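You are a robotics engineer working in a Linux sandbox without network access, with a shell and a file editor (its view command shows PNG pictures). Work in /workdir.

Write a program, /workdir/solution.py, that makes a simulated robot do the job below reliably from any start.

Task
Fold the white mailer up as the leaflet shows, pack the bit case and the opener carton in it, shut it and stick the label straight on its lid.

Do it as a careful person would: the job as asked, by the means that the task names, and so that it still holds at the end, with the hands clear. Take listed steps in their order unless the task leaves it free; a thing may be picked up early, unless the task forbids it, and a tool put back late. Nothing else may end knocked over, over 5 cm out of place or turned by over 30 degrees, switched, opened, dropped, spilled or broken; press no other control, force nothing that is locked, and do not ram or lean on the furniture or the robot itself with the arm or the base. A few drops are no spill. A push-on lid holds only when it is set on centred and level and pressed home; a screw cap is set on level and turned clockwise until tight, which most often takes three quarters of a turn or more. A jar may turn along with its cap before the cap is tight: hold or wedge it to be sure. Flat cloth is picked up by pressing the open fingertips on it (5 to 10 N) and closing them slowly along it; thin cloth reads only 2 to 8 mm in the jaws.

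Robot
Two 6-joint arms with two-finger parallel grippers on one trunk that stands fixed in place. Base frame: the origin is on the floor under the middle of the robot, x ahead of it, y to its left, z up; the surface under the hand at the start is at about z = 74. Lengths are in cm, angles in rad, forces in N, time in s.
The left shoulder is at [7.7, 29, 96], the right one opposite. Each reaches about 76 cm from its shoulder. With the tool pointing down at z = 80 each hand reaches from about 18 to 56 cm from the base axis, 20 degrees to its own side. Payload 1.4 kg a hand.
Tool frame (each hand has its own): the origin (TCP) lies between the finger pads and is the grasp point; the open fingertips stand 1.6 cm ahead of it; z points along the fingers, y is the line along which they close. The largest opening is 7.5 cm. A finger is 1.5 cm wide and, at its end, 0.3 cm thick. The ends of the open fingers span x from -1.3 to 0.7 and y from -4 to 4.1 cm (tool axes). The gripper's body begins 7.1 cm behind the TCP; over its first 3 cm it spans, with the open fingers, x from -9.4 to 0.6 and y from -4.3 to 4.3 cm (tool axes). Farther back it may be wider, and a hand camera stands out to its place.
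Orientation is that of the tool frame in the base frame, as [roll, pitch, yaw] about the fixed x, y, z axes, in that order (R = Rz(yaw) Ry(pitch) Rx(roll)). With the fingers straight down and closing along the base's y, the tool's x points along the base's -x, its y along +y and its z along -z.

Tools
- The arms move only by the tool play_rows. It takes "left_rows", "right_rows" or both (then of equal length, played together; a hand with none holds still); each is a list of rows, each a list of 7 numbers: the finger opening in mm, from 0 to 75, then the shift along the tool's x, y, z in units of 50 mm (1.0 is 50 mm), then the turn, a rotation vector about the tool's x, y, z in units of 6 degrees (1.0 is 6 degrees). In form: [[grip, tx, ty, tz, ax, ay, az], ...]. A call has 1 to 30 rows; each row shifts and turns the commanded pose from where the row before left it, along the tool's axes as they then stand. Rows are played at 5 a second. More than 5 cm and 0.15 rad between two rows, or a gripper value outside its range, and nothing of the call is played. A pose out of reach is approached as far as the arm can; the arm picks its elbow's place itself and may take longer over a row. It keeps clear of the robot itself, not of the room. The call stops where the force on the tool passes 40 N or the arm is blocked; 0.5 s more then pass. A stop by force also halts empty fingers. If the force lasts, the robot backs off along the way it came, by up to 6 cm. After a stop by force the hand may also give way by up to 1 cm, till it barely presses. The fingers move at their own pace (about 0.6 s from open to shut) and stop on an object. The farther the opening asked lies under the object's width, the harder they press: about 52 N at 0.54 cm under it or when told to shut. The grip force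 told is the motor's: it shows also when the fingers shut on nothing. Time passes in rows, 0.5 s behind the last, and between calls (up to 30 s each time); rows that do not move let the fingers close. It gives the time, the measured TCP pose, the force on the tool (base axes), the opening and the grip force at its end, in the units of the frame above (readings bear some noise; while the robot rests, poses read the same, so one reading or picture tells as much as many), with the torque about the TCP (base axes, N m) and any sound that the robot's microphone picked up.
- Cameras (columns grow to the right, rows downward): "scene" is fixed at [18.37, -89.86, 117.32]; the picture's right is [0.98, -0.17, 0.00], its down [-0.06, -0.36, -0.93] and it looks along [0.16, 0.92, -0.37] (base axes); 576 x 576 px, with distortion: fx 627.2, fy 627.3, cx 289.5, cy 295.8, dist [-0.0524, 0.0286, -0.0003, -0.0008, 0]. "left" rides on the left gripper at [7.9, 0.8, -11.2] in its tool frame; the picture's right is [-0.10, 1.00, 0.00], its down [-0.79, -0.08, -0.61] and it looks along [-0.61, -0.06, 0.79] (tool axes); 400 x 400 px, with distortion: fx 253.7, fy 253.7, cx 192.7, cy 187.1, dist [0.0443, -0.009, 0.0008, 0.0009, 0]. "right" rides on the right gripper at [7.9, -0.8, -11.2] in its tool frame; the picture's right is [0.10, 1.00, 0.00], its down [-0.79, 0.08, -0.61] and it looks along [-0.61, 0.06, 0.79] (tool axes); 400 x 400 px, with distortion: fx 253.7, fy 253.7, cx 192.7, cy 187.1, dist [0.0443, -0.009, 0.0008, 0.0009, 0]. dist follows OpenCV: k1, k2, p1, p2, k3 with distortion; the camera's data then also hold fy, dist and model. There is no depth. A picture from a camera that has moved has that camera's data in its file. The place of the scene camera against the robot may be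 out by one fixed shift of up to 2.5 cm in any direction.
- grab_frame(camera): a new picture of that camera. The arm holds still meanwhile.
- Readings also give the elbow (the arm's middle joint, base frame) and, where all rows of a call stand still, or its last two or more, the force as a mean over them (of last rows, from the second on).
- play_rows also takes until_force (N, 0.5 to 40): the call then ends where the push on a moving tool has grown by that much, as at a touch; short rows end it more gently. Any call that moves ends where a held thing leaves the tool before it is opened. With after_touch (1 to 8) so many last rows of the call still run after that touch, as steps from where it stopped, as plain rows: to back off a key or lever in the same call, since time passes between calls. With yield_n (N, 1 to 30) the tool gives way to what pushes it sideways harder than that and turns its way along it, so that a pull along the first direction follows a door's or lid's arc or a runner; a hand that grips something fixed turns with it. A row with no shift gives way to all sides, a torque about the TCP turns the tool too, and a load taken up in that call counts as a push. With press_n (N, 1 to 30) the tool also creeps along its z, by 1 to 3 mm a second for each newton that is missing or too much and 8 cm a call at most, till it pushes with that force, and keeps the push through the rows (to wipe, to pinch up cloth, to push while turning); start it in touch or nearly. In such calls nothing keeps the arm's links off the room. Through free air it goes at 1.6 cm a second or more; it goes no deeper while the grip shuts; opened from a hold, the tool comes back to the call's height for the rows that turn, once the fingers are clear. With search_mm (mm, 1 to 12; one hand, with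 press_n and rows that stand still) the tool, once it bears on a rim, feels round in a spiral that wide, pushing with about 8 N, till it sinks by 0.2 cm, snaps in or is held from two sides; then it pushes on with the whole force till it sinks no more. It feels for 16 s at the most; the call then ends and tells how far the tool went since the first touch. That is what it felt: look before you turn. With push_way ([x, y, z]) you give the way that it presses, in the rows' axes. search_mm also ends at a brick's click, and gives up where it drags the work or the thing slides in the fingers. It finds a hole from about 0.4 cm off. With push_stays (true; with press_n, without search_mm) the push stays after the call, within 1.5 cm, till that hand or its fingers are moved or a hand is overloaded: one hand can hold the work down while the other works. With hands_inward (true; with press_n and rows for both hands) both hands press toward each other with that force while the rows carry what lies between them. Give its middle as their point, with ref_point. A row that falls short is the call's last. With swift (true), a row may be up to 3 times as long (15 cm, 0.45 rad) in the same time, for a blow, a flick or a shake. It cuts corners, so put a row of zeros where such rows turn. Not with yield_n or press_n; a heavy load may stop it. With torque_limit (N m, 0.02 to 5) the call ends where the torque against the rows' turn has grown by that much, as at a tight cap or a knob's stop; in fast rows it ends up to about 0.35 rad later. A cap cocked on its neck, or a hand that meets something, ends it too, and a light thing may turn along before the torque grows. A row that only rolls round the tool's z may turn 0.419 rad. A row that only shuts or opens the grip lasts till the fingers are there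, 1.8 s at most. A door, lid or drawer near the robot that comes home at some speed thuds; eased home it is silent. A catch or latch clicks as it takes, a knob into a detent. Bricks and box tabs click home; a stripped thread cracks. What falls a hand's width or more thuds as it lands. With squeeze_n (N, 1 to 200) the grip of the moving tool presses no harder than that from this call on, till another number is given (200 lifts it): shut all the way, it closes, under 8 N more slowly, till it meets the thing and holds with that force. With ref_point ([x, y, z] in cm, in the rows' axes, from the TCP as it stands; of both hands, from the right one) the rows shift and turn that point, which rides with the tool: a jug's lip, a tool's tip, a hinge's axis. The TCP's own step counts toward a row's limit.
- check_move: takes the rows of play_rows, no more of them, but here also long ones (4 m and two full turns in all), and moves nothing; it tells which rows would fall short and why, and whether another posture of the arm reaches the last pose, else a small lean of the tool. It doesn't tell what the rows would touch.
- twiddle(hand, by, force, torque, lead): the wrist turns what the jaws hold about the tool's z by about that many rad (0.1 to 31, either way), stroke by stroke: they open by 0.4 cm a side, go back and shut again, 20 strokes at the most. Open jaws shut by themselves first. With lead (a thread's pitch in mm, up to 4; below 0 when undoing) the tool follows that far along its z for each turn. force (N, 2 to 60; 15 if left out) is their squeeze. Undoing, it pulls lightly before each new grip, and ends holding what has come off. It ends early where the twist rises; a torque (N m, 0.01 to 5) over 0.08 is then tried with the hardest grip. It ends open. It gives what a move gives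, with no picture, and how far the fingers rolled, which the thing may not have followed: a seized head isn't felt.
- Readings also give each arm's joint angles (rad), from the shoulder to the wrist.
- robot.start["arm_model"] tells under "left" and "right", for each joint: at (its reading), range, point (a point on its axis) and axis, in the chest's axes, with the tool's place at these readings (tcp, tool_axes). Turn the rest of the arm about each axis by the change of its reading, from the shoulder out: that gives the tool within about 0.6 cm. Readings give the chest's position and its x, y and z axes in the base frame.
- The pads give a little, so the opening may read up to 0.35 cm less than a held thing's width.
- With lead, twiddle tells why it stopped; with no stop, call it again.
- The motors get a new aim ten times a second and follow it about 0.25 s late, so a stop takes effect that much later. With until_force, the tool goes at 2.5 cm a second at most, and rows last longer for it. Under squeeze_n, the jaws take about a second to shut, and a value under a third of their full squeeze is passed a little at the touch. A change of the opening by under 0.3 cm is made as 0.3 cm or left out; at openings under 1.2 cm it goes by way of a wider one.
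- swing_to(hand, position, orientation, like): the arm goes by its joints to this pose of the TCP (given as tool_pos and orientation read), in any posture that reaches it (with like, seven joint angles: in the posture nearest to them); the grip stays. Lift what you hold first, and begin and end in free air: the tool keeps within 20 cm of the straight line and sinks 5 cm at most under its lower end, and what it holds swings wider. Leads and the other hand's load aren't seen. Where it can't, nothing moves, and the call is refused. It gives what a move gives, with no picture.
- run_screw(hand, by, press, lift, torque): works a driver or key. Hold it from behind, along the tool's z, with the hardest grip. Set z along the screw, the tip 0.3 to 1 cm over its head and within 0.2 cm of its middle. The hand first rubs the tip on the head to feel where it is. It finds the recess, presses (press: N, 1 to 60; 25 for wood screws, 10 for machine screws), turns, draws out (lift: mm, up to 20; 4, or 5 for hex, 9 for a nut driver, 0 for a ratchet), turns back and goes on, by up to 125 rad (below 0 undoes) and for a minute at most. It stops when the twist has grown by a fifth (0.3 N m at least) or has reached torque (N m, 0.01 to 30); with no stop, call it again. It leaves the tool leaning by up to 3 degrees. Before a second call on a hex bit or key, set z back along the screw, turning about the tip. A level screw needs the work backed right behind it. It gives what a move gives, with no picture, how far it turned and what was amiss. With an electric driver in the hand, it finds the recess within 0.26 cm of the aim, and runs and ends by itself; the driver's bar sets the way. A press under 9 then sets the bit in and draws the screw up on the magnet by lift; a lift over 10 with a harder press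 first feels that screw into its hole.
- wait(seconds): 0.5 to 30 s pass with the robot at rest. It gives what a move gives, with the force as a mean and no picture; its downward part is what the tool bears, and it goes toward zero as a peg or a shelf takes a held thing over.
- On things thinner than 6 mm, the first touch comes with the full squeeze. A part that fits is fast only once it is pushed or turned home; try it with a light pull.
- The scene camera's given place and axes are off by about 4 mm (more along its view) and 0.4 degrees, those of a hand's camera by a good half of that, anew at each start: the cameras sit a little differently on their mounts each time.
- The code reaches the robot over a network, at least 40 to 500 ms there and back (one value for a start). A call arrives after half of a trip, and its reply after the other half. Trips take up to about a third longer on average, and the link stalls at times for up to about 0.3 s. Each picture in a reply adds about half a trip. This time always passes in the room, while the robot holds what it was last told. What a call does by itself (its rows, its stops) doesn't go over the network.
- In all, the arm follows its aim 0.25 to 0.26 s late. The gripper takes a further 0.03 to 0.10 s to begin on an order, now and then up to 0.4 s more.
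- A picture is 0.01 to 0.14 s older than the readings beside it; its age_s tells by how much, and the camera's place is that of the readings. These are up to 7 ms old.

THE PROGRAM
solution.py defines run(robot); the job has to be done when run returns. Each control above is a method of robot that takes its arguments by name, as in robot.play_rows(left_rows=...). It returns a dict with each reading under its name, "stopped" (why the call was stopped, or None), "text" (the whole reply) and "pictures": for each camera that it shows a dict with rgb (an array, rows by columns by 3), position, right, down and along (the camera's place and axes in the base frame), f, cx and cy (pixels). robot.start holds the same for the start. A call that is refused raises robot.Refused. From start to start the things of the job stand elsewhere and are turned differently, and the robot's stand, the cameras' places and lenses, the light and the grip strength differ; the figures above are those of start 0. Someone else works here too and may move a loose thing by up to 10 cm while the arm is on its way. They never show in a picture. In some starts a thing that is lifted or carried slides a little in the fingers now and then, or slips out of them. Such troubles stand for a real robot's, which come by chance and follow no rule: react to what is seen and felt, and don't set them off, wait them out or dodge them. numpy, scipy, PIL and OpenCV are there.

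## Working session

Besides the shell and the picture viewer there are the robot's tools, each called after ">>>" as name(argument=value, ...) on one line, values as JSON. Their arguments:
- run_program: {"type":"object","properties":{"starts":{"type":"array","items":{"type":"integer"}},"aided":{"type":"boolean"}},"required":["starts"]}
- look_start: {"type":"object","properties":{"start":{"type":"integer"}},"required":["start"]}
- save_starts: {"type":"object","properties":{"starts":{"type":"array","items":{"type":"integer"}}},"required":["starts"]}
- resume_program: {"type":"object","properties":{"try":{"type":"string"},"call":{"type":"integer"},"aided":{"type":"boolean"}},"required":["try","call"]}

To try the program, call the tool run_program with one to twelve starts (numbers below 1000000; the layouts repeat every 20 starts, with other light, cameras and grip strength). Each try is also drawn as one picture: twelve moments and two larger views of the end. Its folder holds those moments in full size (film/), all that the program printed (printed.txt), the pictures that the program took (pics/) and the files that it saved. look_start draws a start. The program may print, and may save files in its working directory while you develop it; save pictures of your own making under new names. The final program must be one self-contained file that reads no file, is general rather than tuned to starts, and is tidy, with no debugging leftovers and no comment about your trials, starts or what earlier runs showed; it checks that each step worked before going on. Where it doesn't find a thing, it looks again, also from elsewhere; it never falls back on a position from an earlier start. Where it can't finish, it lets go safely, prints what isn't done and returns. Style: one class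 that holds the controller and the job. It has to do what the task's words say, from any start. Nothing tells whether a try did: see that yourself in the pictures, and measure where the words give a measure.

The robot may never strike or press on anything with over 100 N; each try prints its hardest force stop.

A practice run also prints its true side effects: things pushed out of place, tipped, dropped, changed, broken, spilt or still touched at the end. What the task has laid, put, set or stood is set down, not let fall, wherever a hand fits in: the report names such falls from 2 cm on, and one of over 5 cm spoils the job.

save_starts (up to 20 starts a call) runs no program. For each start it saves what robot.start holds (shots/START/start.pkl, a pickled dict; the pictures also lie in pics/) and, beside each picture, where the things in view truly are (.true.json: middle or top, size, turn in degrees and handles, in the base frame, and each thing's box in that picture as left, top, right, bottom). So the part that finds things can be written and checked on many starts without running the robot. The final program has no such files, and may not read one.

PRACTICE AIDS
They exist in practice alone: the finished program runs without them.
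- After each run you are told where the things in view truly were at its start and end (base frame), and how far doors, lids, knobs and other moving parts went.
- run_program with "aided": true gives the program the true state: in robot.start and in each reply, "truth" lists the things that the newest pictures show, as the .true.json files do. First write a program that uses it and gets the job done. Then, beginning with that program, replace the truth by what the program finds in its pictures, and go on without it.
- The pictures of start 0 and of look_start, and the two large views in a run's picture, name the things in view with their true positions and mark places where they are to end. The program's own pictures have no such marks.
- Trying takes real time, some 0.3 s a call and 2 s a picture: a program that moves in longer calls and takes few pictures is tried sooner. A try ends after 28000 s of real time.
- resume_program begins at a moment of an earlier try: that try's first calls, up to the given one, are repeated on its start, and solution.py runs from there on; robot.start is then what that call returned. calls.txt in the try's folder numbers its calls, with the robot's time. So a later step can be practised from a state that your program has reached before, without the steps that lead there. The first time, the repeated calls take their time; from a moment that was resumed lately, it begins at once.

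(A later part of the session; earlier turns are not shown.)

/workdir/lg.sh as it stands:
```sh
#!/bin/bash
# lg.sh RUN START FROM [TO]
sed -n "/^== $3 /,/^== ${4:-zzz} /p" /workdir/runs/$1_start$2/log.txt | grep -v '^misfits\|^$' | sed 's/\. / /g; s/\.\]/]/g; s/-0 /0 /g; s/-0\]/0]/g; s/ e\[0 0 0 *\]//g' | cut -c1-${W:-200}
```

```bash
cd /workdir && cat src/4_steps.py | sed -n 420,800p
```

```text
            self.take_front_wall()
        self.go(RIGHT, front_pinch(92, 1))
        self.box = FIRST_PLACE + (1, 0, 0)
        self.go(RIGHT, front_pinch(92, 1), front_pinch(92, 15), step=1)

    def hold_by_side(self, target=SECOND_PLACE):
        """The left hand, pinching the side wall, takes the box to the target frame and holds it down."""
        if not self.holds(LEFT, 0.6, 1.3):
            self.fly(LEFT, side_pinch(LEFT, 11), side_pinch(LEFT, 8), grip=35)
            self.go(LEFT, side_pinch(LEFT))
            self.pinch(LEFT, 'the side wall', 0.6, 1.3)
        if self.holds(RIGHT):
            self.go(RIGHT, front_pinch(90), grip=30)
            self.go(RIGHT, front_pinch(90, radius=9), (vec(-8, -16, 14), tool(45, 20)), free=True)
        elif target[1] < self.box[1]:
            self.fly(RIGHT, sided(RIGHT, *PARKED), frame=target)
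        self.go(LEFT, side_pinch(LEFT, 3.6))
        self.box = target.copy()
        self.go(LEFT, side_pinch(LEFT, 3.6), side_pinch(LEFT), side_pinch(LEFT, force=12), step=2)
        self.expect(self.holds(LEFT, 0.6, 1.3), 'the side wall slipped from the fingers')

    # ------------------------------------------------------------ tuck flap, packing, wings, shutting

    def crease_tuck(self):
        self.withdraw(RIGHT, to=PARKED)
        self.hold_by_side(TUCK_PLACE)
        self.withdraw(RIGHT)
        self.look()
        back, lid = self.lid_angles()
        self.fly(RIGHT, tuck_pinch(back, lid, 32, 4, -16), tuck_pinch(back, lid, 32, y=-11), grip=75, step=2.5)
        self.go(RIGHT, tuck_pinch(back, lid, 32), step=1.5)
        self.pinch(RIGHT, 'the tuck flap')
        self.go(RIGHT, *[tuck_pinch(back, lid + (47 - lid) * part, 32 + 78 * part) for part in np.linspace(0.1, 1, 10)])
        self.wait(3)
        self.go(RIGHT, *[tuck_pinch(back, 47 + (lid - 47) * part, 110 - 48 * part) for part in np.linspace(0.2, 1, 5)])
        self.set_grip(30, RIGHT)
        self.go(RIGHT, tuck_pinch(back, lid, 62, 5, -12), free=True)
        self.folds['tuck'] = 58
        self.withdraw(RIGHT)
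        self.look({'tuck': (0, 20, 40, 60)})
        self.expect(self.folds['tuck'] > 45, 'the tuck flap springs back')

    def stand_box(self):
        """Leave the box standing in its last place, with both hands free to look at it."""
        self.withdraw(*[hand for hand in HANDS if not self.holds(hand, most=1.3)])
        if not self.holds(LEFT, most=1.3):
            self.look()
        if self.holds(LEFT, most=1.3) or (np.abs(self.box - LAST_PLACE) > (2.5, 3.5, 10)).any():
            self.hold_by_side(LAST_PLACE)
            self.go(LEFT, side_pinch(LEFT))
            self.set_grip(35, LEFT)
            self.go(LEFT, side_pinch(LEFT, 11), free=True)
            self.withdraw(*HANDS)
            self.look()

    def packing_place(self):
        return vec(*to_base(self.box, PACKING_PLACE)[:2], self.box[2] - 90)

    def pack(self, name):
        self.stand_box()
        self.withdraw(RIGHT, to=PARKED)
        if np.linalg.norm(self.items[name][:2] - self.box[:2]) > 7:
            axes, place = self.pick(name, self.packing_place())
            beside = to_frame(place, to_base(self.box, (-2, 20.5, 3.7))), axes
            self.carry([*self.swing(LEFT, beside, place), shifted(beside, z=6), (9.7 * EZ, axes)], place)
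            self.set_down(place, LEVELS[name])
        else:
            self.fly(LEFT, (12 * EZ, tool(-90, 0)), grip=75)
        seen = spot(self.shoot(LEFT), name, LEVELS[name])
        self.go(LEFT, shifted(self.aim(LEFT), x=-1, y=18), step=4, free=True)
        if not seen or np.linalg.norm(seen[0][:2] - self.box[:2]) > 5:
            self.items[name] = vec(*to_base(self.box, 20 * EY)[:2], 0)
            self.expect(False, f'the {name} is not in the box')

    def look_inside(self):
        """How far left of its place each item lies. The case shows under the carton only from the front."""
        self.fly(LEFT, sided(LEFT, *TO_FRONT), sided(LEFT, *FRONT_VIEW), grip=75)
        shot = self.shoot(LEFT)
        self.go(LEFT, sided(LEFT, *TO_FRONT), sided(LEFT, *LOOKOUT), step=4, free=True)
        return {name: packed_offset(shot, self.box, name) for name in ITEMS}

    def centre_item(self, name, offset):
        """Take a packed item by its sides and shift it to the middle, where the lid's wings pass its ends."""
        place, axes = self.packing_place(), tool(0, 22)

        def way(share, z):
            return vec(-share * offset, 0, LEVELS[name] + z), axes

        approach = [(to_frame(place, to_base(self.box, point)), axes) for point in ((-4, 14, 13), (-3, 0, 12))]
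        self.withdraw(RIGHT, to=PARKED)
        self.fly(LEFT, *approach, (8 * EZ, axes), grip=66, frame=place)
        seen = spot(self.shoot(LEFT), 'opener carton', LEVELS['opener carton'])
        self.expect(seen and abs(wrap(seen[0][2] - place[2], 180)) < 20, 'the items do not lie along the box')
        pile = vec(*to_base(place, to_frame(place, (*seen[0][:2], TABLE)) * EY)[:2], place[2])
        pile[2] += wrap(seen[0][2] - place[2], 180)
        self.go(LEFT, way(0.5, 6), way(0.5, 0.7), step=0.5, frame=pile, until_force=15)
        self.grip_item(name)
        self.go(LEFT, way(0.4, 1.5), way(-0.5, 1.5), way(-0.5, 0.6), step=0.5, frame=place)
        self.set_grip(10 * self.opening(LEFT) + 10, LEFT, squeeze_n=200)
        self.go(LEFT, way(-0.5, 6), *approach[::-1], free=True, frame=place)
        self.withdraw(*HANDS)
        self.look()

    def crease_wings(self):
        """Pinch both wings and twist each in turn, while the other hand steadies the lid."""
        back, lid = self.lid_angles()

        def wing(hand, angle, **offsets):
            return wing_pinch(hand, back, lid, angle, **offsets)

        self.both(lambda hand: self.swing(hand, wing(hand, 28, aside=3.5, along=11)) + [wing(hand, 28, aside=2)],
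                  grip=75)
        self.both(lambda hand: [wing(hand, 28), wing(hand, 35)], step=1.2)
        self.set_grip(0, LEFT, RIGHT)
        self.expect(self.holds(LEFT) and self.holds(RIGHT), 'a hand missed its wing')
        self.move({LEFT: [wing(LEFT, angle) for angle in np.linspace(45, 120, 9)], RIGHT: [wing(RIGHT, 40)]})
        self.wait(3)
        self.move({LEFT: [wing(LEFT, angle) for angle in np.linspace(110, 45, 8)],
                   RIGHT: [wing(RIGHT, angle) for angle in np.linspace(40, 120, 9)]})
        self.wait(3)
        self.move({LEFT: [wing(LEFT, angle) for angle in np.linspace(50, 65, 6)],
                   RIGHT: [wing(RIGHT, angle) for angle in np.linspace(110, 65, 6)]})
        self.set_grip(30, LEFT, RIGHT)
        self.both(lambda hand: [wing(hand, 65, depth=8), wing(hand, 50, depth=10)], free=True)
        self.folds.update({'left wing': 62, 'right wing': 62})
        self.withdraw(*HANDS)
        self.look()

    def swing_lid(self, angle, rest, pull=0):
        """Clamp both wings against the lid, so that they stay square, and bend the lid; it springs back to rest.

        Opening the lid pushes the box away, which a pull towards the robot makes up for.
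        """
        back, lid = np.minimum(self.lid_angles(), 137)

        def clamp(places, grip=None, **options):
            ways = {hand: [wing_clamp(hand, back, *place, grip) for place in places] for hand in HANDS}
            self.both(lambda hand: [way for way, _ in ways[hand]], grip=ways[LEFT][-1][1], **options)

        clamp([(lid, 11.5, 3.5)], 55)
        clamp([(lid, 8.5, 3.5), (lid, 6.1, 3.3)], 55, step=1)
        for y, over in ((5.6, 2.8), (5, 2), (4.6, 1.3)):
            clamp([(lid, y, over)], step=0.5)
        for part in np.linspace(lid, angle, 13)[1:].reshape(3, 4):
            self.box[0] -= pull / 3
            clamp([(between, 4.6, 1.3) for between in part])
        self.wait(4)
        clamp([(angle + (rest - angle) * part, y, over)
               for part, y, over in ((0.2, 5.8, 2.8), (0.55, 8, 3.2), (0.7, 10, 3.2))], 40, step=1.2)
        self.both(lambda hand: [shifted(self.aim(hand), y=SIDE[hand], z=5)], free=True)
        self.folds.update({'back': 87, 'lid': rest - 87, 'left wing': 95, 'right wing': 95})
        self.withdraw(*HANDS)
        self.look(WINGS_DOUBTS)

    def fold_wings(self):
        """Turn the wings in and leave the lid leaning forwards; if it leans that way already, open it first."""
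        if self.folds['lid'] > 0:
            self.swing_lid(52, 70, self.box[0] + 2 - LAST_PLACE[0])
        elif self.folds['lid'] < -15:
            self.stand_box()
        if min(self.folds[f'{hand} wing'] for hand in HANDS) < 45:
            self.crease_wings()
        offsets = self.look_inside()
        for name in ITEMS:
            if abs(offsets[name]) > PLAY[name] - 0.3:
                self.centre_item(name, offsets[name])
                offsets = self.look_inside()
        self.swing_lid(135, 105)
        self.expect(min(self.folds[f'{hand} wing'] for hand in HANDS) > 83, 'the wings spring back')
        for name, offset in self.look_inside().items():
            self.expect(abs(offset) < PLAY[name], f'the {name} has slid under a wing')

    def lower_lid(self):
        """Lower the lid with the left hand while the right steers the tuck flap in behind the front wall."""
        back, lid, tuck = 88, self.lid_angles()[1], self.folds['tuck']
        start = tuck_push(back, lid, tuck, 1.2)
        self.move({LEFT: self.swing(LEFT, (vec(10, 12, 14), tool(-90, 45))) + [lid_push(back, lid, off=2.5)],
                   RIGHT: self.swing(RIGHT, shifted(start, y=-14, z=1)) + [shifted(start, y=-4, z=2)]},
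                  grip=0, free=True)
        self.go(RIGHT, shifted(start, z=0.7), *[tuck_push(back, angle, tuck + 0.35 * (angle - lid), 1.2)
                                                for angle in np.linspace(lid, 126, 5)], step=1)
        self.go(LEFT, lid_push(back, 122, off=2), lid_push(back, 122), lid_push(back, 128), step=0.8)
        self.move({LEFT: [lid_push(back, angle) for angle in (132, 136, 140)],
                   RIGHT: [tuck_push(back, angle, tuck + 8, 1.2) for angle in (130, 132, 134)]}, step=0.8)
        self.move({LEFT: [lid_push(back, 140)],
                   RIGHT: [tuck_push(back, 136, tuck - 12, 2.5), tuck_push(back, 139, tuck - 10),
                           *[tuck_push(back, 139, angle) for angle in np.linspace(tuck, 118, 6)]]}, step=0.7, free=True)
        for angle, bend, radius in ((142, 120, 3.8), (147, 120, 3.6), (152, 118, 3.3),
                                    (156, 114, 2.9), (159, 109, 2.5)):
            self.move({LEFT: [lid_push(back, angle + 1.5)], RIGHT: [tuck_push(back, angle, bend, radius)]},
                      step=0.5, free=True)
        self.go(RIGHT, shifted(self.aim(RIGHT), x=-2, z=0.6), (vec(-8, -8, 12), self.aim(RIGHT)[1]), step=1)

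    def shut(self):
        """Lower the lid, press it home and feel that it is down. A lid that has sprung out is creased anew."""
        if 30 < self.folds['lid'] < 59:
            self.fold_wings()
        if self.folds['lid'] < 59:
            self.lower_lid()
        else:
            self.fly(LEFT, (vec(2, 12, 15), tool(-90, 45)), lid_push(88, 135), lid_push(88, 150), grip=0)
        self.go(LEFT, *[lid_push(88, angle) for angle in (167, 174, 180)], lid_push(88, 180, 15), step=0.5)
        self.wait(6)
        down = self.tip(LEFT)[0][2] < LID_TOP + 0.95
        self.go(LEFT, *[lid_push(88, angle) for angle in (180, 170, 160, 130)], step=0.7)
        self.folds.update({'back': 89, 'lid': 92, 'tuck': 88, 'left wing': 90, 'right wing': 90})
        self.withdraw(*HANDS)
        self.look(LID_DOUBTS)
        self.expect(down and self.folds['lid'] > 82, 'the lid does not shut')

    # ------------------------------------------------------------ the label

    def label_grasp(self, label):
        """The droop and the hold that leave the right arm most room both to peel the label and to lay it."""
        def room(choice):
            droop, hold = choice
            grip = vec(LABEL_GRIP, 0, LABEL_HEIGHT), label_axes(droop, hold[2])
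            peel = [shifted(grip, x=x, z=z) for x, z in ((-4, 4), (-4, 0.8), (0, 0), (1, 8))]
            lay = [label_way(hold, 7), label_way(hold, 0.7), shifted(label_way(hold, 1.8), x=-3)]
            return min(self.slack(RIGHT, peel, label), self.slack(RIGHT, lay, self.box), 0.2) - droop / 500

        return max(((droop, vec(LABEL_GRIP, 0, skew)) for droop in range(25, 61, 5) for skew in range(10, 36, 5)),
                   key=room)

    def peel_label(self):
        label = self.find(RIGHT, 'label')
        droop, hold = self.label_grasp(label)
        grip = vec(LABEL_GRIP, 0, LABEL_HEIGHT), label_axes(droop, hold[2])
        self.fly(RIGHT, shifted(grip, x=-4, z=4), shifted(grip, x=-4, z=0.8), grip=30, frame=label)
        self.go(RIGHT, shifted(grip, x=-2, z=0.3), grip, step=0.8, frame=label, until_force=20)
        self.set_grip(0, RIGHT)
        self.go(RIGHT, *[shifted(grip, x=x, z=z) for x, z in ((0, 1), (0.3, 2.5), (0.8, 4.5), (1, 7), (0, 9))],
                step=0.6, frame=label)
        shot = self.shoot(RIGHT)
        points = to_base(label, list(itertools.product((1, 2, 3), (-2, 0, 2), [LABEL_HEIGHT])))
        self.expect((sample(shot['light'], project(shot, points)) > 0).mean() < 0.3, 'the label stayed on its feeder')
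        self.label_hold = hold

    def hold_up_label(self):
        self.fly(RIGHT, (vec(37, -8.5, 11), rot_z(65) @ label_axes(18, 0)), grip=0, step=2.5, frame=ORIGIN)

    def measure_hold(self, hold):
        """Show the label to the left camera, to see how it really sits in the right hand."""
        self.hold_up_label()
        point, axes = self.tip(RIGHT, ORIGIN)
        plane = axes @ label_axes(0, hold[2]).T @ rot_y(4)
        for view in (tool(-60, 20), tool(-40, 24)):
            self.fly(LEFT, (point - hold[0] * plane[:, 0] - 11 * view[:, 2], view), grip=75, frame=ORIGIN)
            seen = spot(seen_from(self.shoot_past_fingers(LEFT), point + TABLE * EZ, plane), 'label')
            if seen and seen[1] < 0.8 and np.linalg.norm(seen[0][:2] - VIEW_CENTRE[:2]) < 5:
                grip = to_frame(seen[0], VIEW_CENTRE)[:2]
                hold = vec(*np.clip(hold[:2], grip - 0.4, grip + 0.4), hold[2] - seen[0][2])
                break
        self.withdraw(LEFT)
        return hold

    def label_on_lid(self):
        """Whether the left camera sees print at the label's place."""
        centre = to_base(self.box, LABEL_PLACE)
        self.fly(LEFT, self.overlook(LEFT, centre - TABLE * EZ, 12), grip=75, frame=ORIGIN)
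        shot = seen_from(self.shoot(LEFT), centre, rot_z(self.box[2]))
        light = top_view(shot, shot['light'], VIEW_CENTRE[0] + np.arange(-4, 4, 0.1), np.arange(-3, 3, 0.1), 0)
        return (light < cv2.blur(light, (15, 15)) - 0.1).mean() > 0.04

    def lay_label(self):
        """Lay the label down from its far end, hold that end down with the left hand and let go.

        The right fingers then shut again, so that they still have the label if it clings to them.
        """
        hold = self.measure_hold(self.label_hold)
        self.look()
        self.fly(RIGHT, label_way(hold, 8), step=2.5)
        self.go(RIGHT, *[label_way(hold, height) for height in np.linspace(3.5, 0.7, 5)], step=0.5)
        self.fly(LEFT, lid_touch(LEFT, 2.2, 9, 5), lid_touch(LEFT, 2.2, z=2), grip=0)
        self.go(LEFT, lid_touch(LEFT, 2.2), lid_touch(LEFT, 2.2, force=6), step=0.6)
        release = label_way(hold, 1.2)
        self.go(RIGHT, release, grip=12)
        self.go(RIGHT, shifted(release, x=-3, z=0.6), step=0.5, free=True)
        self.go(RIGHT, shifted(release, x=-3, z=4), free=True)
        self.hold_up_label()
        self.go(LEFT, lid_touch(LEFT, 2.2), lid_touch(LEFT, 2.2, z=4), free=True)
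        self.expect(self.label_on_lid(), 'the label is not seen on the lid')

    def rub_label(self):
        """Rub the label flat while the right hand holds the box."""
        self.withdraw(*HANDS)
        self.look(LID_DOUBTS)
        self.press(RIGHT, [lid_touch(RIGHT, 0, -6, 4), lid_touch(RIGHT, 0, -5.4)], 13, grip=0)
        self.fly(LEFT, lid_touch(LEFT, 3.2, 9, 5), lid_touch(LEFT, 3.2, z=2), grip=0)
        for y in (0, 1.8, -1.8):
            self.go(LEFT, *[lid_touch(LEFT, x, y, z, force) for x, z, force in (
                (3.2, 0.8, 0), (3.2, 0, 0), (3.2, 0, 4), (-3.6, 0, 4), (-3.6, 0, 0), (-3.6, 0.8, 0))], step=1)
        self.go(LEFT, lid_touch(LEFT, -3, z=3), lid_touch(LEFT, 0, 12, 8), free=True)
        self.go(RIGHT, lid_touch(RIGHT, 0, -5.4), lid_touch(RIGHT, 0, -6, 4), free=True)
        self.withdraw(*HANDS)
        self.look(LID_DOUBTS)
        self.expect(self.folds['lid'] > 82, 'the lid has come open')
        self.expect(self.label_on_lid(), 'the label is not seen on the lid')
        self.withdraw(LEFT)

    # ------------------------------------------------------------ the whole job

    def prepare(self):
        """Find the blank and choose its place: nearer, clear of the leaflet, but with its floor still on the table."""
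        self.find_blank()
        self.table_front = max(self.table_front, to_base(self.box, RIM_POINTS)[:, 0].min())
        self.flat_place = vec(np.clip(self.box[0] - 6, 28.3, 35.5), 0, 0)
        self.survey(WIDE_STATIONS)

    def square_blank(self):
        self.centre()
        self.survey(CLOSE_STATIONS)

    def steps(self):
        """Each step's name, its method, and the angles at which a failed attempt may leave its folds."""
        return [
            ('find the mailer', self.prepare, None),
            ('make room', self.clear_table, None),
            ('square the mailer', self.square_blank, None),
            ('fold the back wall', self.fold_back_wall,
             {'back': range(0, 110, 12), 'lid': range(-30, 31, 15), **WING_DOUBTS}),
            ('fold the front wall', self.fold_front_wall, {'front': range(0, 110, 12)}),
            ('fold the left side', lambda: self.fold_side(LEFT), side_doubts(LEFT)),
            ('fold the right side', lambda: self.fold_side(RIGHT), side_doubts(RIGHT)),
            ('crease the tuck flap', self.crease_tuck, {'tuck': range(0, 70, 15)}),
            ('pack the bit case', lambda: self.pack('bit case'), {}),
            ('pack the opener carton', lambda: self.pack('opener carton'), {}),
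            ('fold the wings', self.fold_wings, WINGS_DOUBTS),
            ('shut the lid', self.shut, LID_DOUBTS),
            ('peel the label', self.peel_label, {}),
            ('lay the label on the lid', self.lay_label, None),
            ('rub the label down', self.rub_label, None)]

    def let_go(self):
        """Put back what is being carried and take both hands off the work."""
        if self.carried:
            name, axes, _ = self.carried
            self.carry([shifted(self.tip(LEFT), z=10 - self.tip(LEFT)[0][2])], self.box)
            self.carry(self.swing(LEFT, (10 * EZ, axes), self.items[name]), self.items[name])
            self.set_down(self.items[name], 0)
        for hand in HANDS:
            self.back_out(hand)

    def attempt(self, name, *actions):
        try:
            for action in actions:
                action()
        except (RuntimeError, self.robot.Refused) as trouble:
            print(f'Trying to {name}: {trouble}.')
            return False
        return True

    def complete(self, name, step, doubts):
        """Do a step; after a failure, let go, see how things stand and take it up again."""
        def review():
            if doubts is not None:
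                self.withdraw(*HANDS)
                self.look(doubts)

        return self.attempt(name, step) or any(self.attempt(name, self.let_go, review, step) for _ in range(5))

    def run(self):
        steps = self.steps()
        while steps and self.complete(*steps[0]):
            del steps[0]
        if steps:
            any(self.attempt('let go', self.let_go) for _ in range(3))
            print('Not done: ' + ', '.join(name for name, *_ in steps) + '.')


def run(robot):
    MailerJob(robot).run()
```

```bash
cd /workdir && cat src/3_control.py
```

```text
# ---------------------------------------------------------------- the job

# Left-hand poses (point, yaw, pitch, roll) from which the flat blank is seen; the right hand mirrors them.
WIDE_STATIONS = [((11, 12, 13), 10, 10, 0), ((-4, 20, 16), 5, 0, -55), ((-4, 15, 17), -40, 40, 5),
                 ((4, 24, 15), -50, 55, 0), ((12, 16, 13), -105, 0, 10)]
CLOSE_STATIONS = [((0, 12, 7), -100, 25, -20), ((14, 17, 10), -105, -10, 0), ((12, 9, 10), -110, 40, 5),
                  ((-8, 21, 20), -60, 40, 20), ((7, 10, 6), -30, 50, 15), ((6, 15, 9), 20, 65, -5),
                  ((7, 7, 10), 25, 45, -60), ((-10, 7, 11), 5, -10, -45)]
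LOOKOUT = ((-1, 21, 15), -70, 25, 0)
OTHER_LOOKOUTS = ((-3, 20, 21), -55, 5, 0), ((2, 27, 19), -70, 20, 0)
PARKED = ((-3, 36, 18), -60, 30, 0)
TO_FRONT, FRONT_VIEW = ((-6, 18, 22), -45, 10, 0), ((-8, 0, 21), 0, 0, 0)

# Where the mailer is put for the walls and the left side, for the right side, for the tuck flap and for the rest.
FIRST_PLACE, SECOND_PLACE, TUCK_PLACE, LAST_PLACE = vec(39, 3, 8), vec(38, 16.5, 0), vec(37, 3, 0), vec(39, 9, 7)

# Grip force for what is packed, in the order of packing, and where along the label the fingertips take it.
ITEMS = {'bit case': 20, 'opener carton': 10}
LABEL_GRIP = -2.5

# How far a packed item may lie off its place before a lid wing comes down on it.
PLAY = {'bit case': 1.8, 'opener carton': 1.1}

# Outer wall, wall top, inner wall, front ear and back ear of a side whose tabs are in their slots.
LOCKED_SIDE = (90, 79, 100, 89, 89)

WING_DOUBTS = {'left wing': (2, 15, 30)}
WINGS_DOUBTS = {'lid': range(-30, 46, 15), 'left wing': (10, 40, 65, 95), 'right wing': (10, 40, 65, 95)}
LID_DOUBTS = {'lid': range(10, 95, 12), 'tuck': (45, 60, 88)}


def side_doubts(hand):
    return {f'{hand} outer': (0, 16, 33, 50, 90), f'{hand} top': (0, 15, 38, 81), f'{hand} inner': (0, 30, 70, 98)}


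class MailerJob:
    def __init__(self, robot):
        self.robot = robot
        self.reading = robot.start
        self.errors = {LEFT: np.zeros(24), RIGHT: np.zeros(24), 'scene': np.zeros(6)}
        self.sightings, self.blank_frames = [], []
        self.wood_hues = {camera: [] for camera in self.errors}
        self.box, self.flat_place, self.table_front = ORIGIN.copy(), None, 21
        self.folds = dict.fromkeys(PANELS, 0.0)
        self.items, self.lost_at = {}, ORIGIN
        self.carried = self.label_hold = None
        self.clicks = 0
        self.grips = {hand: 10 * self.opening(hand) for hand in HANDS}
        self.commanded, self.aims = {}, {}
        for hand in HANDS:
            self.rest(hand)

    # ------------------------------------------------------------ controller

    @staticmethod
    def expect(condition, complaint):
        if not condition:
            raise RuntimeError(complaint)

    def opening(self, hand):
        return self.reading[f'{hand}_opening']

    def read_pose(self, hand):
        return (vec(*self.reading[f'{hand}_tool_pos']),
                Rotation.from_euler('xyz', self.reading[f'{hand}_orientation']).as_matrix())

    def corrected(self, hand, tcp, axes):
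        q = inverse(hand, tcp, axes)[0]
        return true_pose(hand, q, gravity_torques(hand, q), self.errors[hand])

    def tip(self, hand, frame=None):
        """The way at which the hand is, in the given frame or the box frame."""
        frame = self.box if frame is None else frame
        tcp, axes = self.corrected(hand, *self.read_pose(hand))
        return to_frame(frame, tcp + axes @ TIP), rot_z(-frame[2]) @ axes

    def aim(self, hand, frame=None):
        """The way to which the hand was last sent, without its force."""
        frame = self.box if frame is None else frame
        return to_frame(frame, self.aims[hand][0]), rot_z(-frame[2]) @ self.aims[hand][1]

    def rest(self, hand):
        """Take the place where the hand is as the start of its next move."""
        self.commanded[hand] = self.read_pose(hand)
        self.aims[hand] = way_to_base(ORIGIN, self.tip(hand, ORIGIN))

    def command_for(self, hand, tip, axes, force):
        """The pose to ask for so that the soft, misreading arm stands at the tip pose and exerts the force."""
        goal = tip - axes @ TIP
        tcp, turn = goal, axes
        for _ in range(3):
            got = self.corrected(hand, tcp, turn)
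            tcp, turn = tcp + goal - got[0], axes @ got[1].T @ turn
        if not force.any():
            return tcp, turn
        q = inverse(hand, tcp, turn)[0]
        _, _, points, directions = forward(hand, q)
        torques = np.cross(directions, tcp + turn @ TIP - points) @ force / 100
        return forward(hand, q + torques / JOINT_STIFFNESS)[:2]

    def slack(self, hand, ways, frame):
        """How much room (rad) the joints have at these ways; less near the trunk or far aside, where a wall may be."""
        poses = [self.command_for(hand, *way_to_base(frame, way)) for way in ways]
        aside = max(abs(tcp - axes @ WRIST_TO_TCP)[1] for tcp, axes in poses)
        room = min(min(inverse(hand, *pose)[1], trunk_gap(*pose) / 12) for pose in poses)
        return min(room, 0.25) - max(aside - 41, 0) / 100

    def rows_to(self, poses):
        """Rows for each hand that lead from its commanded pose to the given one."""
        gaps = np.array([gap(self.commanded[hand], pose) for hand, pose in poses.items()])
        count = int((gaps / (4.9, 0.147)).max()) + 1
        rows = {hand: [] for hand in poses}
        for hand, pose in poses.items():
            first = last = self.commanded[hand]
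            for i in range(count):
                now = blend(first, pose, (i + 1) / count)
                shift, turn = (now[0] - last[0]) @ last[1], rotation_vector(last[1].T @ now[1])
                rows[hand].append(np.r_[self.grips[hand], shift / 5, np.degrees(turn) / 6].tolist())
                last = now
            self.commanded[hand] = pose
        return rows

    def play(self, path, **options):
        """Play a list of {hand: pose}. Returns why it stopped early, or None; a stop relaxes both arms."""
        parts = [self.rows_to(poses) for poses in path]
        rows = {hand: [row for part in parts for row in part[hand]] for hand in path[0]}
        for first in range(0, max(map(len, rows.values())), 30):
            self.reading = self.robot.play_rows(
                **{f'{hand}_rows': rows[hand][first:first + 30] for hand in rows}, **options)
            self.clicks += str(self.reading.get('heard')).count('click')
            stop = self.reading['stopped'] or ('out of reach' if 'out of reach' in self.reading['text'] else None)
            if self.reading['stopped']:
                self.commanded = {hand: self.read_pose(hand) for hand in HANDS}
            if stop:
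                for hand in rows:
                    self.rest(hand)
                return str(stop)
        return None

    def move(self, routes, grip=None, step=2.5, free=False, frame=None, loaded=False, **options):
        """Take the hands through their ways together; a shorter route waits at its end.

        After a move through free air, part of the lag that is left is made up in the next move.
        A loaded move ends where the held thing leaves the hand.
        """
        frame = self.box if frame is None else frame
        path = []
        for leg in range(max(map(len, routes.values()))):
            goals = {hand: way_to_base(frame, ways[min(leg, len(ways) - 1)]) for hand, ways in routes.items()}
            count = 1
            for hand, goal in goals.items():
                distance, turn = gap(self.aims[hand], goal)
                load = np.linalg.norm(goal[2] - self.aims[hand][2])
                count = max(count, *np.ceil([distance / step, (turn + 0.012 * load) / 0.12, load / 5]).astype(int))
            path += [{hand: within_reach(hand, *self.command_for(hand, *blend(self.aims[hand], goal, (i + 1) / count)))
                      for hand, goal in goals.items()} for i in range(count)]
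            self.aims.update(goals)
        if grip is not None:
            self.grips.update(dict.fromkeys(routes, float(np.clip(grip, 0, 75))))
        stop = self.play(path, **options)
        while stop and ('held thing' in stop or (free and stop == 'out of reach')):
            if loaded:
                return self.wait(0.5)
            behind = [sum(gap(self.commanded[hand], poses[hand])[0] for hand in routes) for poses in path]
            path = path[np.argmin(behind) + 1:]
            stop = path and self.play(path, **options)
        self.expect(not stop, f'a move was stopped ({stop})')
        self.aims.update(goals)
        if free:
            for hand in routes:
                poses = self.commanded[hand], self.read_pose(hand)
                self.commanded[hand] = blend(*poses, 0.6 / max(gap(*poses)[0], 1))

    def go(self, hand, *ways, **options):
        self.move({hand: ways}, **options)

    def both(self, route, **options):
        self.move({hand: route(hand) for hand in HANDS}, **options)

    def swing(self, hand, way, frame=None):
        """Ways from the hand's aim to the given way that are straight in joint space and do not dip."""
        frame = self.box if frame is None else frame
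        ends = self.aims[hand], way_to_base(frame, way)
        q = [inverse(hand, end[0] - end[1] @ TIP, end[1])[0] for end in ends]
        ways = []
        for part in (0.25, 0.5, 0.75):
            tcp, axes = forward(hand, q[0] + part * (q[1] - q[0]))[:2]
            tip = tcp + axes @ TIP
            tip[2] = max(tip[2], min(ends[0][0][2], ends[1][0][2]))
            ways.append((to_frame(frame, tip), rot_z(-frame[2]) @ axes))
        return ways + [way]

    def fly(self, hand, *ways, frame=None, **options):
        """A free move to the first way by the joints, and on through the others."""
        self.go(hand, *self.swing(hand, ways[0], frame), *ways[1:], frame=frame, **{'step': 4, 'free': True, **options})

    def set_grip(self, grip, *hands, **options):
        self.grips.update(dict.fromkeys(hands, float(np.clip(grip, 0, 75))))
        self.play([{hand: self.commanded[hand] for hand in hands}], **options)

    def holds(self, hand, least=0.12, most=0.45):
        return self.grips[hand] == 0 and least <= self.opening(hand) <= most

    def pinch(self, hand, what, least=0.12, most=0.45, **options):
        self.set_grip(0, hand, **options)
        self.expect(self.holds(hand, least, most), f'the {hand} hand missed {what}')

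    def press(self, hand, ways, force, **options):
        """Come down on the last of the ways, feel the height there and bear on it."""
        *approach, way = ways
        self.go(hand, *approach, shifted(way, z=1.5), free=True, **options)
        self.go(hand, shifted(way, z=-0.4), step=0.7)
        felt = shifted(way, z=self.tip(hand)[0][2] - way[0][2])
        self.go(hand, pushing(felt, force))
        missing = force - self.reading[f'{hand}_contact_force'][2]
        if missing > 6:
            self.go(hand, pushing(felt, force + min(missing, 12) - 3))

    def back_out(self, hand):
        """Open a pinch, draw the fingers back in their own plane and raise them over the walls."""
        point, axes = self.tip(hand)

        def way_out(turn):
            back = point - 7 * axes @ rot_y(turn)[:, 2]
            return [(np.maximum(back, (-np.inf, -np.inf, z)), axes) for z in (point[2], 15)]

        self.go(hand, (point, axes))
        if 0.1 < self.opening(hand) < 5:
            self.set_grip(10 * self.opening(hand) + 25, hand, squeeze_n=200)
        if point[2] < 15 or abs(point[1]) < 15:
            routes = map(way_out, (0, 25, -25, 50, -50))
            self.go(hand, *max(routes, key=lambda ways: min(self.slack(hand, ways, self.box), 0.02)), free=True)

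    def wait(self, seconds):
        self.reading = self.robot.wait(seconds=seconds)

    # ------------------------------------------------------------ seeing

    def develop(self, camera, picture):
        """The shot for a picture taken at the present readings."""
        left, _, right = np.linalg.svd(np.c_[picture['right'], picture['down'], picture['along']])
        mount = {'camera': camera, 'eye': vec(*picture['position']), 'axes': left @ right}
        if camera in HANDS:
            tcp, axes = self.read_pose(camera)
            q = inverse(camera, tcp, axes)[0]
            mount.update(eye=(mount['eye'] - tcp) @ axes, axes=axes.T @ mount['axes'],
                         joints=q, torques=gravity_torques(camera, q))
        shot = {'fy': picture['f'], 'dist': np.zeros(5), **picture, 'mount': mount, 'table front': self.table_front}
        shot['eye'], shot['axes'] = camera_pose(mount, self.errors[camera])
        hue, shot['green'], shot['light'] = shades(picture['rgb'])
        hues, wood = self.wood_hues[camera], wood_hue(shot, hue)
        if wood is not None and len(hues) < 9:
            hues.append(wood)
        shot['hue'] = hue - (np.median(hues) if hues else -0.4)
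        table = (np.abs(shot['hue']) < 0.12) & (shot['light'] > np.log(35))
        for shade, usual in (('green', -0.2), ('light', np.log(110))):
            shot[shade] -= np.median(shot[shade][table]) if table.sum() > 500 else usual
        return shot

    def shoot(self, camera):
        return self.develop(camera, self.robot.grab_frame(camera=camera)['pictures'][camera])

    def withdraw(self, *hands, to=LOOKOUT):
        """Open the hands and take them to where their cameras overlook the mailer, short of a wall on the left."""
        def route(hand):
            way = sided(hand, *to)
            return self.swing(hand, shifted(way, y=min(0, 31 - to_base(self.box, way[0])[1])))

        self.move({hand: route(hand) for hand in hands}, grip=75, step=4, free=True)

    def shoot_past_fingers(self, camera):
        """A shot in which the camera's own fingers are blacked out."""
        shot = self.shoot(camera)
        if camera in HANDS:
            tips = TIP + np.outer((-0.5, 0.5), self.opening(camera) * EY)
            first, last = np.sort(project({**shot, **shot['mount']}, tips)[:, 0]).astype(int)
            shot['light'][262:] = shot['light'][140:, :first + 8] = shot['light'][140:, last - 8:] = -5
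        return shot

    def look(self, doubts=None, steady=False):
        """Bring the box frame and the folds up to date; if the view is poor, the idle hands look from elsewhere."""
        idle = [hand for hand in HANDS if self.grips[hand] == 75]
        for station in (None, *OTHER_LOOKOUTS):
            if station and idle:
                self.withdraw(*idle, to=station)
            prior = dict(self.folds, x=self.box[0], y=self.box[1], yaw=self.box[2])
            shots = [self.shoot_past_fingers(camera) for camera in self.errors]
            state = fit_mailer(shots, prior, doubts or {}, steady)
            if state:
                self.box, self.folds = frame_of(state), {name: state[name] for name in PANELS}
                return
        self.expect(False, 'the mailer is not seen clearly')

    def look_flat(self):
        """Find the flat blank again near where it was."""
        self.withdraw(*HANDS)
        shots = [self.shoot(camera) for camera in self.errors]
        frame, area = match_blank(shots, self.box, 16, 24)
        if area > 800:
            self.box = frame
        else:
            self.find_blank()
            shots = [self.shoot(camera) for camera in self.errors]
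        state = flat_state(self.box)
        self.box = frame_of(fit_edges(shots, state, state, {'x': 2, 'y': 2, 'yaw': 4}, (0.15, 0.005), (8, 5, 3, 2))[0])

    def find_blank(self):
        """Search the whole table for the flat blank, if need be from several places."""
        for stand in (None, ((26, 22, 22), -25, 5, 0), ((30, 34, 18), -60, 20, 0), ((34, 12, 24), 0, -5, 0)):
            if stand:
                self.both(lambda hand: self.swing(hand, sided(hand, *stand), ORIGIN),
                          grip=75, step=4, free=True, frame=ORIGIN)
            shots = [self.shoot(camera) for camera in self.errors]
            frame, area = match_blank(shots, vec(35, -5, 0), 28, 60)
            if area > 800:
                self.box = frame
                return
        self.expect(False, 'the flat mailer was not found')

    def survey(self, stations):
        """Look at the flat blank from the stations and calibrate arms and cameras on it."""
        index = len(self.blank_frames)
        frame = vec(np.clip(self.box[0], 32, 36), np.clip(self.box[1], -8, 8), 0)
        shots = []
        for number, station in enumerate(stations):
            self.both(lambda hand: self.swing(hand, sided(hand, *station), frame),
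                      grip=75, step=4, free=True, frame=frame)
            shots += [self.shoot(camera) for camera in (self.errors if number == 1 else HANDS)]
        errors, frames = self.errors, self.blank_frames + [self.box]
        for _ in range(2):
            sightings = []
            for shot in shots:
                shot['eye'], shot['axes'] = camera_pose(shot['mount'], errors[shot['mount']['camera']])
                seen = locate_camera(shot, frames[-1])
                if seen:
                    sightings.append((shot['mount'], index, seen))
            errors, frames, misfits = calibrate(self.sightings + sightings, errors, frames)
        for hand in HANDS:
            good = sum(mount['camera'] == hand and misfit < 7
                       for (mount, *_), misfit in zip(sightings, misfits[len(self.sightings):]))
            self.expect(good >= 0.7 * len(stations), 'the pictures of the flat mailer do not agree')
        self.sightings += sightings
        self.errors, self.blank_frames, self.box = errors, list(frames), frames[-1].copy()
        for hand in HANDS:
            self.aims[hand] = way_to_base(ORIGIN, self.tip(hand, ORIGIN))

    def overlook(self, hand, point, distance):
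        """The way, in the base frame, from which the hand's camera best looks down on the point."""
        def way(yaw, pitch):
            axes = tool(yaw, pitch)
            return point - axes @ (3.5 - 0.3 * distance, 0, distance), axes

        def merit(choice):
            return self.slack(hand, [way(*choice)], ORIGIN) - abs(choice[1] + 15) / 400 - abs(choice[0]) / 3000

        return way(*max(itertools.product(range(-60, 61, 20), range(-15, 46, 10)), key=merit))

    def find(self, hand, name, near=None):
        """Look for a thing on the hand's side of the table, and again from close above till it is seen whole."""
        height = LABEL_HEIGHT if name == 'label' else 0
        places = [vec(x, SIDE[hand] * y, height) for x, y in ((42, 34), (34, 24), (52, 26), (48, 44), (32, 42))]
        for place in ([] if near is None else [vec(*near[:2], height)]) + places:
            distance = 12 if near is not None and (place[:2] == near[:2]).all() else 22 - height
            for aside in (0, 0, 0, -4, 4):
                self.fly(hand, self.overlook(hand, place + (0, aside, 0), distance), grip=75, frame=ORIGIN)
                seen = spot(self.shoot_past_fingers(hand) if height else self.shoot(hand), name, height)
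                if not seen or seen[1] > 9 or SIDE[hand] * seen[0][1] < 0:
                    break
                if seen[1] < 1 and np.linalg.norm(seen[0][:2] - place[:2]) < 4 and distance == 12:
                    return seen[0]
                place, distance = vec(*seen[0][:2], height), 12
        self.expect(False, f'the {name} was not found')
```

```bash
cd /workdir && ./lg.sh 148 214 back | tail -45 | cut -c1-330
```

```text
161 [265] back_out:1075 L[14.6 24.1 15 ] e[0.1 -0.2 0 ] F[1 1 0] o7.48 
162 [267] back_out:1070 R[-1.4 -21.5 15.1] F[1 0 0] o7.52 
163 [269] review:1991 L[-1 21 15] F[3 2 0] o7.48 R[-1.1 -21.1 14.9] e[-0.1 -0.1 -0.1] F[-2 -1 -1] o7.52 
166 LOOK review:1992 [28.2 0.4 -3 ] w0.02 355/395 ERR [0.2 0 0.1] 
167 [274] take_lid:1377 L[14.5 17.9 14.5] F[-7 -1 0] o7.48  !! out of reach left hand out of reach, approached as far as the arm can: row 8 (row 8: joint 4 at its end (1 is at the shoulder); short by 
168 [275] take_lid:1377 L[14.7 17.8 14.2] F[-6 0 -2] o7.48  !! out of reach left hand out of reach, approached as far as the arm can: row 1 (row 1: joint 4 at its end (1 is at the shoulder); short by 
169 [276] take_lid:1377 L[14.9 17.8 14.1] F[-4 -1 0] o7.48  !! out of reach left hand out of reach, approached as far as the arm can: row 1 (row 1: joint 4 at its end (1 is at the shoulder); short by 
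170 [277] take_lid:1378 L[15.1 17.7 13.9] F[-5 -1 0] o7.48  !! out of reach left hand out of reach, approached as far as the arm can: row 1 (row 1: joint 4 at its end (1 is at the shoulder); short by 
!!!! FAIL fold the back wall a move was stopped (out of reach) ['fold_back_wall:1408', 'take_lid:1378']
172 [279] back_out:1070 L[15.1 17.7 13.9] F[-5 -1 0] o7.48 
173 [281] back_out:1075 L[14.6 24.6 15.1] e[0 -0.1 0.1] F[7 2 0] o7.48 
174 [282] back_out:1070 R[-1 -21.1 14.9] F[-1 -1 0] o7.52 
175 [283] back_out:1075 R[-1.9 -23.9 21.1] e[0.1 -0.1 -0.1] F[1 2 -2] o7.52 
176 [286] review:1991 L[-0.9 21 15 ] e[0.1 0 0 ] F[2 0 1] o7.48 R[-1.1 -20.9 15.2] e[-0.1 0.1 0.2] F[2 -1 2] o7.52 
179 LOOK review:1992 [28.2 0.4 -2.9] w0.02 361/391 ERR [0.2 -0.1 0.1] 
180 [291] take_lid:1377 L[14.3 17.9 14.5] F[-5 -1 -1] o7.48  !! out of reach left hand out of reach, approached as far as the arm can: row 8 (row 8: joint 4 at its end (1 is at the shoulder); short by
181 [292] take_lid:1377 L[14.5 17.7 14.2] F[-7 -1 0] o7.48  !! out of reach left hand out of reach, approached as far as the arm can: row 1 (row 1: joint 4 at its end (1 is at the shoulder); short by 
182 [293] take_lid:1377 L[14.7 17.7 14.2] F[-6 0 -1] o7.48  !! out of reach left hand out of reach, approached as far as the arm can: row 1 (row 1: joint 4 at its end (1 is at the shoulder); short by 
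183 [294] take_lid:1378 L[15.1 17.6 13.9] F[-8 0 -1] o7.48  !! out of reach left hand out of reach, approached as far as the arm can: row 1 (row 1: joint 4 at its end (1 is at the shoulder); short by 
!!!! FAIL fold the back wall a move was stopped (out of reach) ['fold_back_wall:1408', 'take_lid:1378']
185 [296] back_out:1070 L[15.1 17.6 13.9] F[-2 -1 0] o7.48 
186 [297] back_out:1075 L[14.7 24.5 15 ] e[0.1 -0.1 0 ] F[6 2 0] o7.48 
187 [298] back_out:1070 R[-1.2 -20.8 15.1] e[0 0.1 0 ] F[-2 -2 0] o7.52 
188 [301] review:1991 L[-1 21 15] F[2 1 0] o7.48 R[-1.1 -20.9 15 ] e[-0.1 0.1 0 ] F[2 0 1] o7.52 
191 LOOK review:1992 [28.2 0.4 -2.9] w0.02 356/389 ERR [0.2 -0.1 0.1] 
192 [305] take_lid:1377 L[14.4 17.9 14.4] F[-7 -2 0] o7.48  !! out of reach left hand out of reach, approached as far as the arm can: row 8 (row 8: joint 4 at its end (1 is at the shoulder); short by 
193 [306] take_lid:1377 L[14.6 17.8 14.2] F[-2 0 1] o7.48  !! out of reach left hand out of reach, approached as far as the arm can: row 1 (row 1: joint 4 at its end (1 is at the shoulder); short by 2
194 [308] take_lid:1377 L[14.7 17.8 14.1] F[-5 -1 -1] o7.48  !! out of reach left hand out of reach, approached as far as the arm can: row 1 (row 1: joint 4 at its end (1 is at the shoulder); short by
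195 [309] take_lid:1378 L[15 17.6 13.9] F[-5 -1 0] o7.48  !! out of reach left hand out of reach, approached as far as the arm can: row 1 (row 1: joint 4 at its end (1 is at the shoulder); short by 4.
!!!! FAIL fold the back wall a move was stopped (out of reach) ['fold_back_wall:1408', 'take_lid:1378']
197 [310] back_out:1070 L[15 17.6 13.9] F[-5 0 0] o7.48 
198 [312] back_out:1075 L[14.8 24.4 15 ] e[0.3 -0.2 0 ] F[3 0 0] o7.48 
199 [313] back_out:1070 R[-1.1 -20.9 15 ] F[1 0 1] o7.52 
200 [315] back_out:1075 R[-1.9 -23.7 21.3] e[0.2 0 -0.1] F[0 1 -2] o7.52 
201 [317] review:1991 L[-0.7 21 14.9] e[0.3 0 -0.1] F[3 0 1] o7.48 R[-1.1 -21 15.2] e[-0.1 0 0.2] F[3 0 2] o7.52 
204 LOOK review:1992 [28.2 0.4 -3 ] w0.02 358/393 ERR [0.2 -0.1 0.1] 
205 [322] take_lid:1377 L[14.4 17.8 14.5] F[-6 0 0] o7.48  !! out of reach left hand out of reach, approached as far as the arm can: row 8 (row 8: joint 4 at its end (1 is at the shoulder); short by 2
206 [323] take_lid:1377 L[14.5 17.7 14.3] F[-1 0 0] o7.48  !! out of reach left hand out of reach, approached as far as the arm can: row 1 (row 1: joint 4 at its end (1 is at the shoulder); short by 2
207 [324] take_lid:1377 L[14.7 17.8 14.1] F[-5 -1 -1] o7.48  !! out of reach left hand out of reach, approached as far as the arm can: row 1 (row 1: joint 4 at its end (1 is at the shoulder); short by
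208 [325] take_lid:1378 L[15 17.6 13.9] F[-5 0 0] o7.48  !! out of reach left hand out of reach, approached as far as the arm can: row 1 (row 1: joint 4 at its end (1 is at the shoulder); short by 4.1
!!!! FAIL fold the back wall a move was stopped (out of reach) ['fold_back_wall:1408', 'take_lid:1378']
210 [327] back_out:1070 L[15 17.6 13.9] F[-4 0 -1] o7.48 
211 [329] back_out:1075 L[14.6 24.3 15 ] e[0.1 -0.3 0 ] F[5 1 1] o7.48 
212 [330] back_out:1070 R[-1.1 -21 15.1] F[0 -1 0] o7.52 
== end call 212
```

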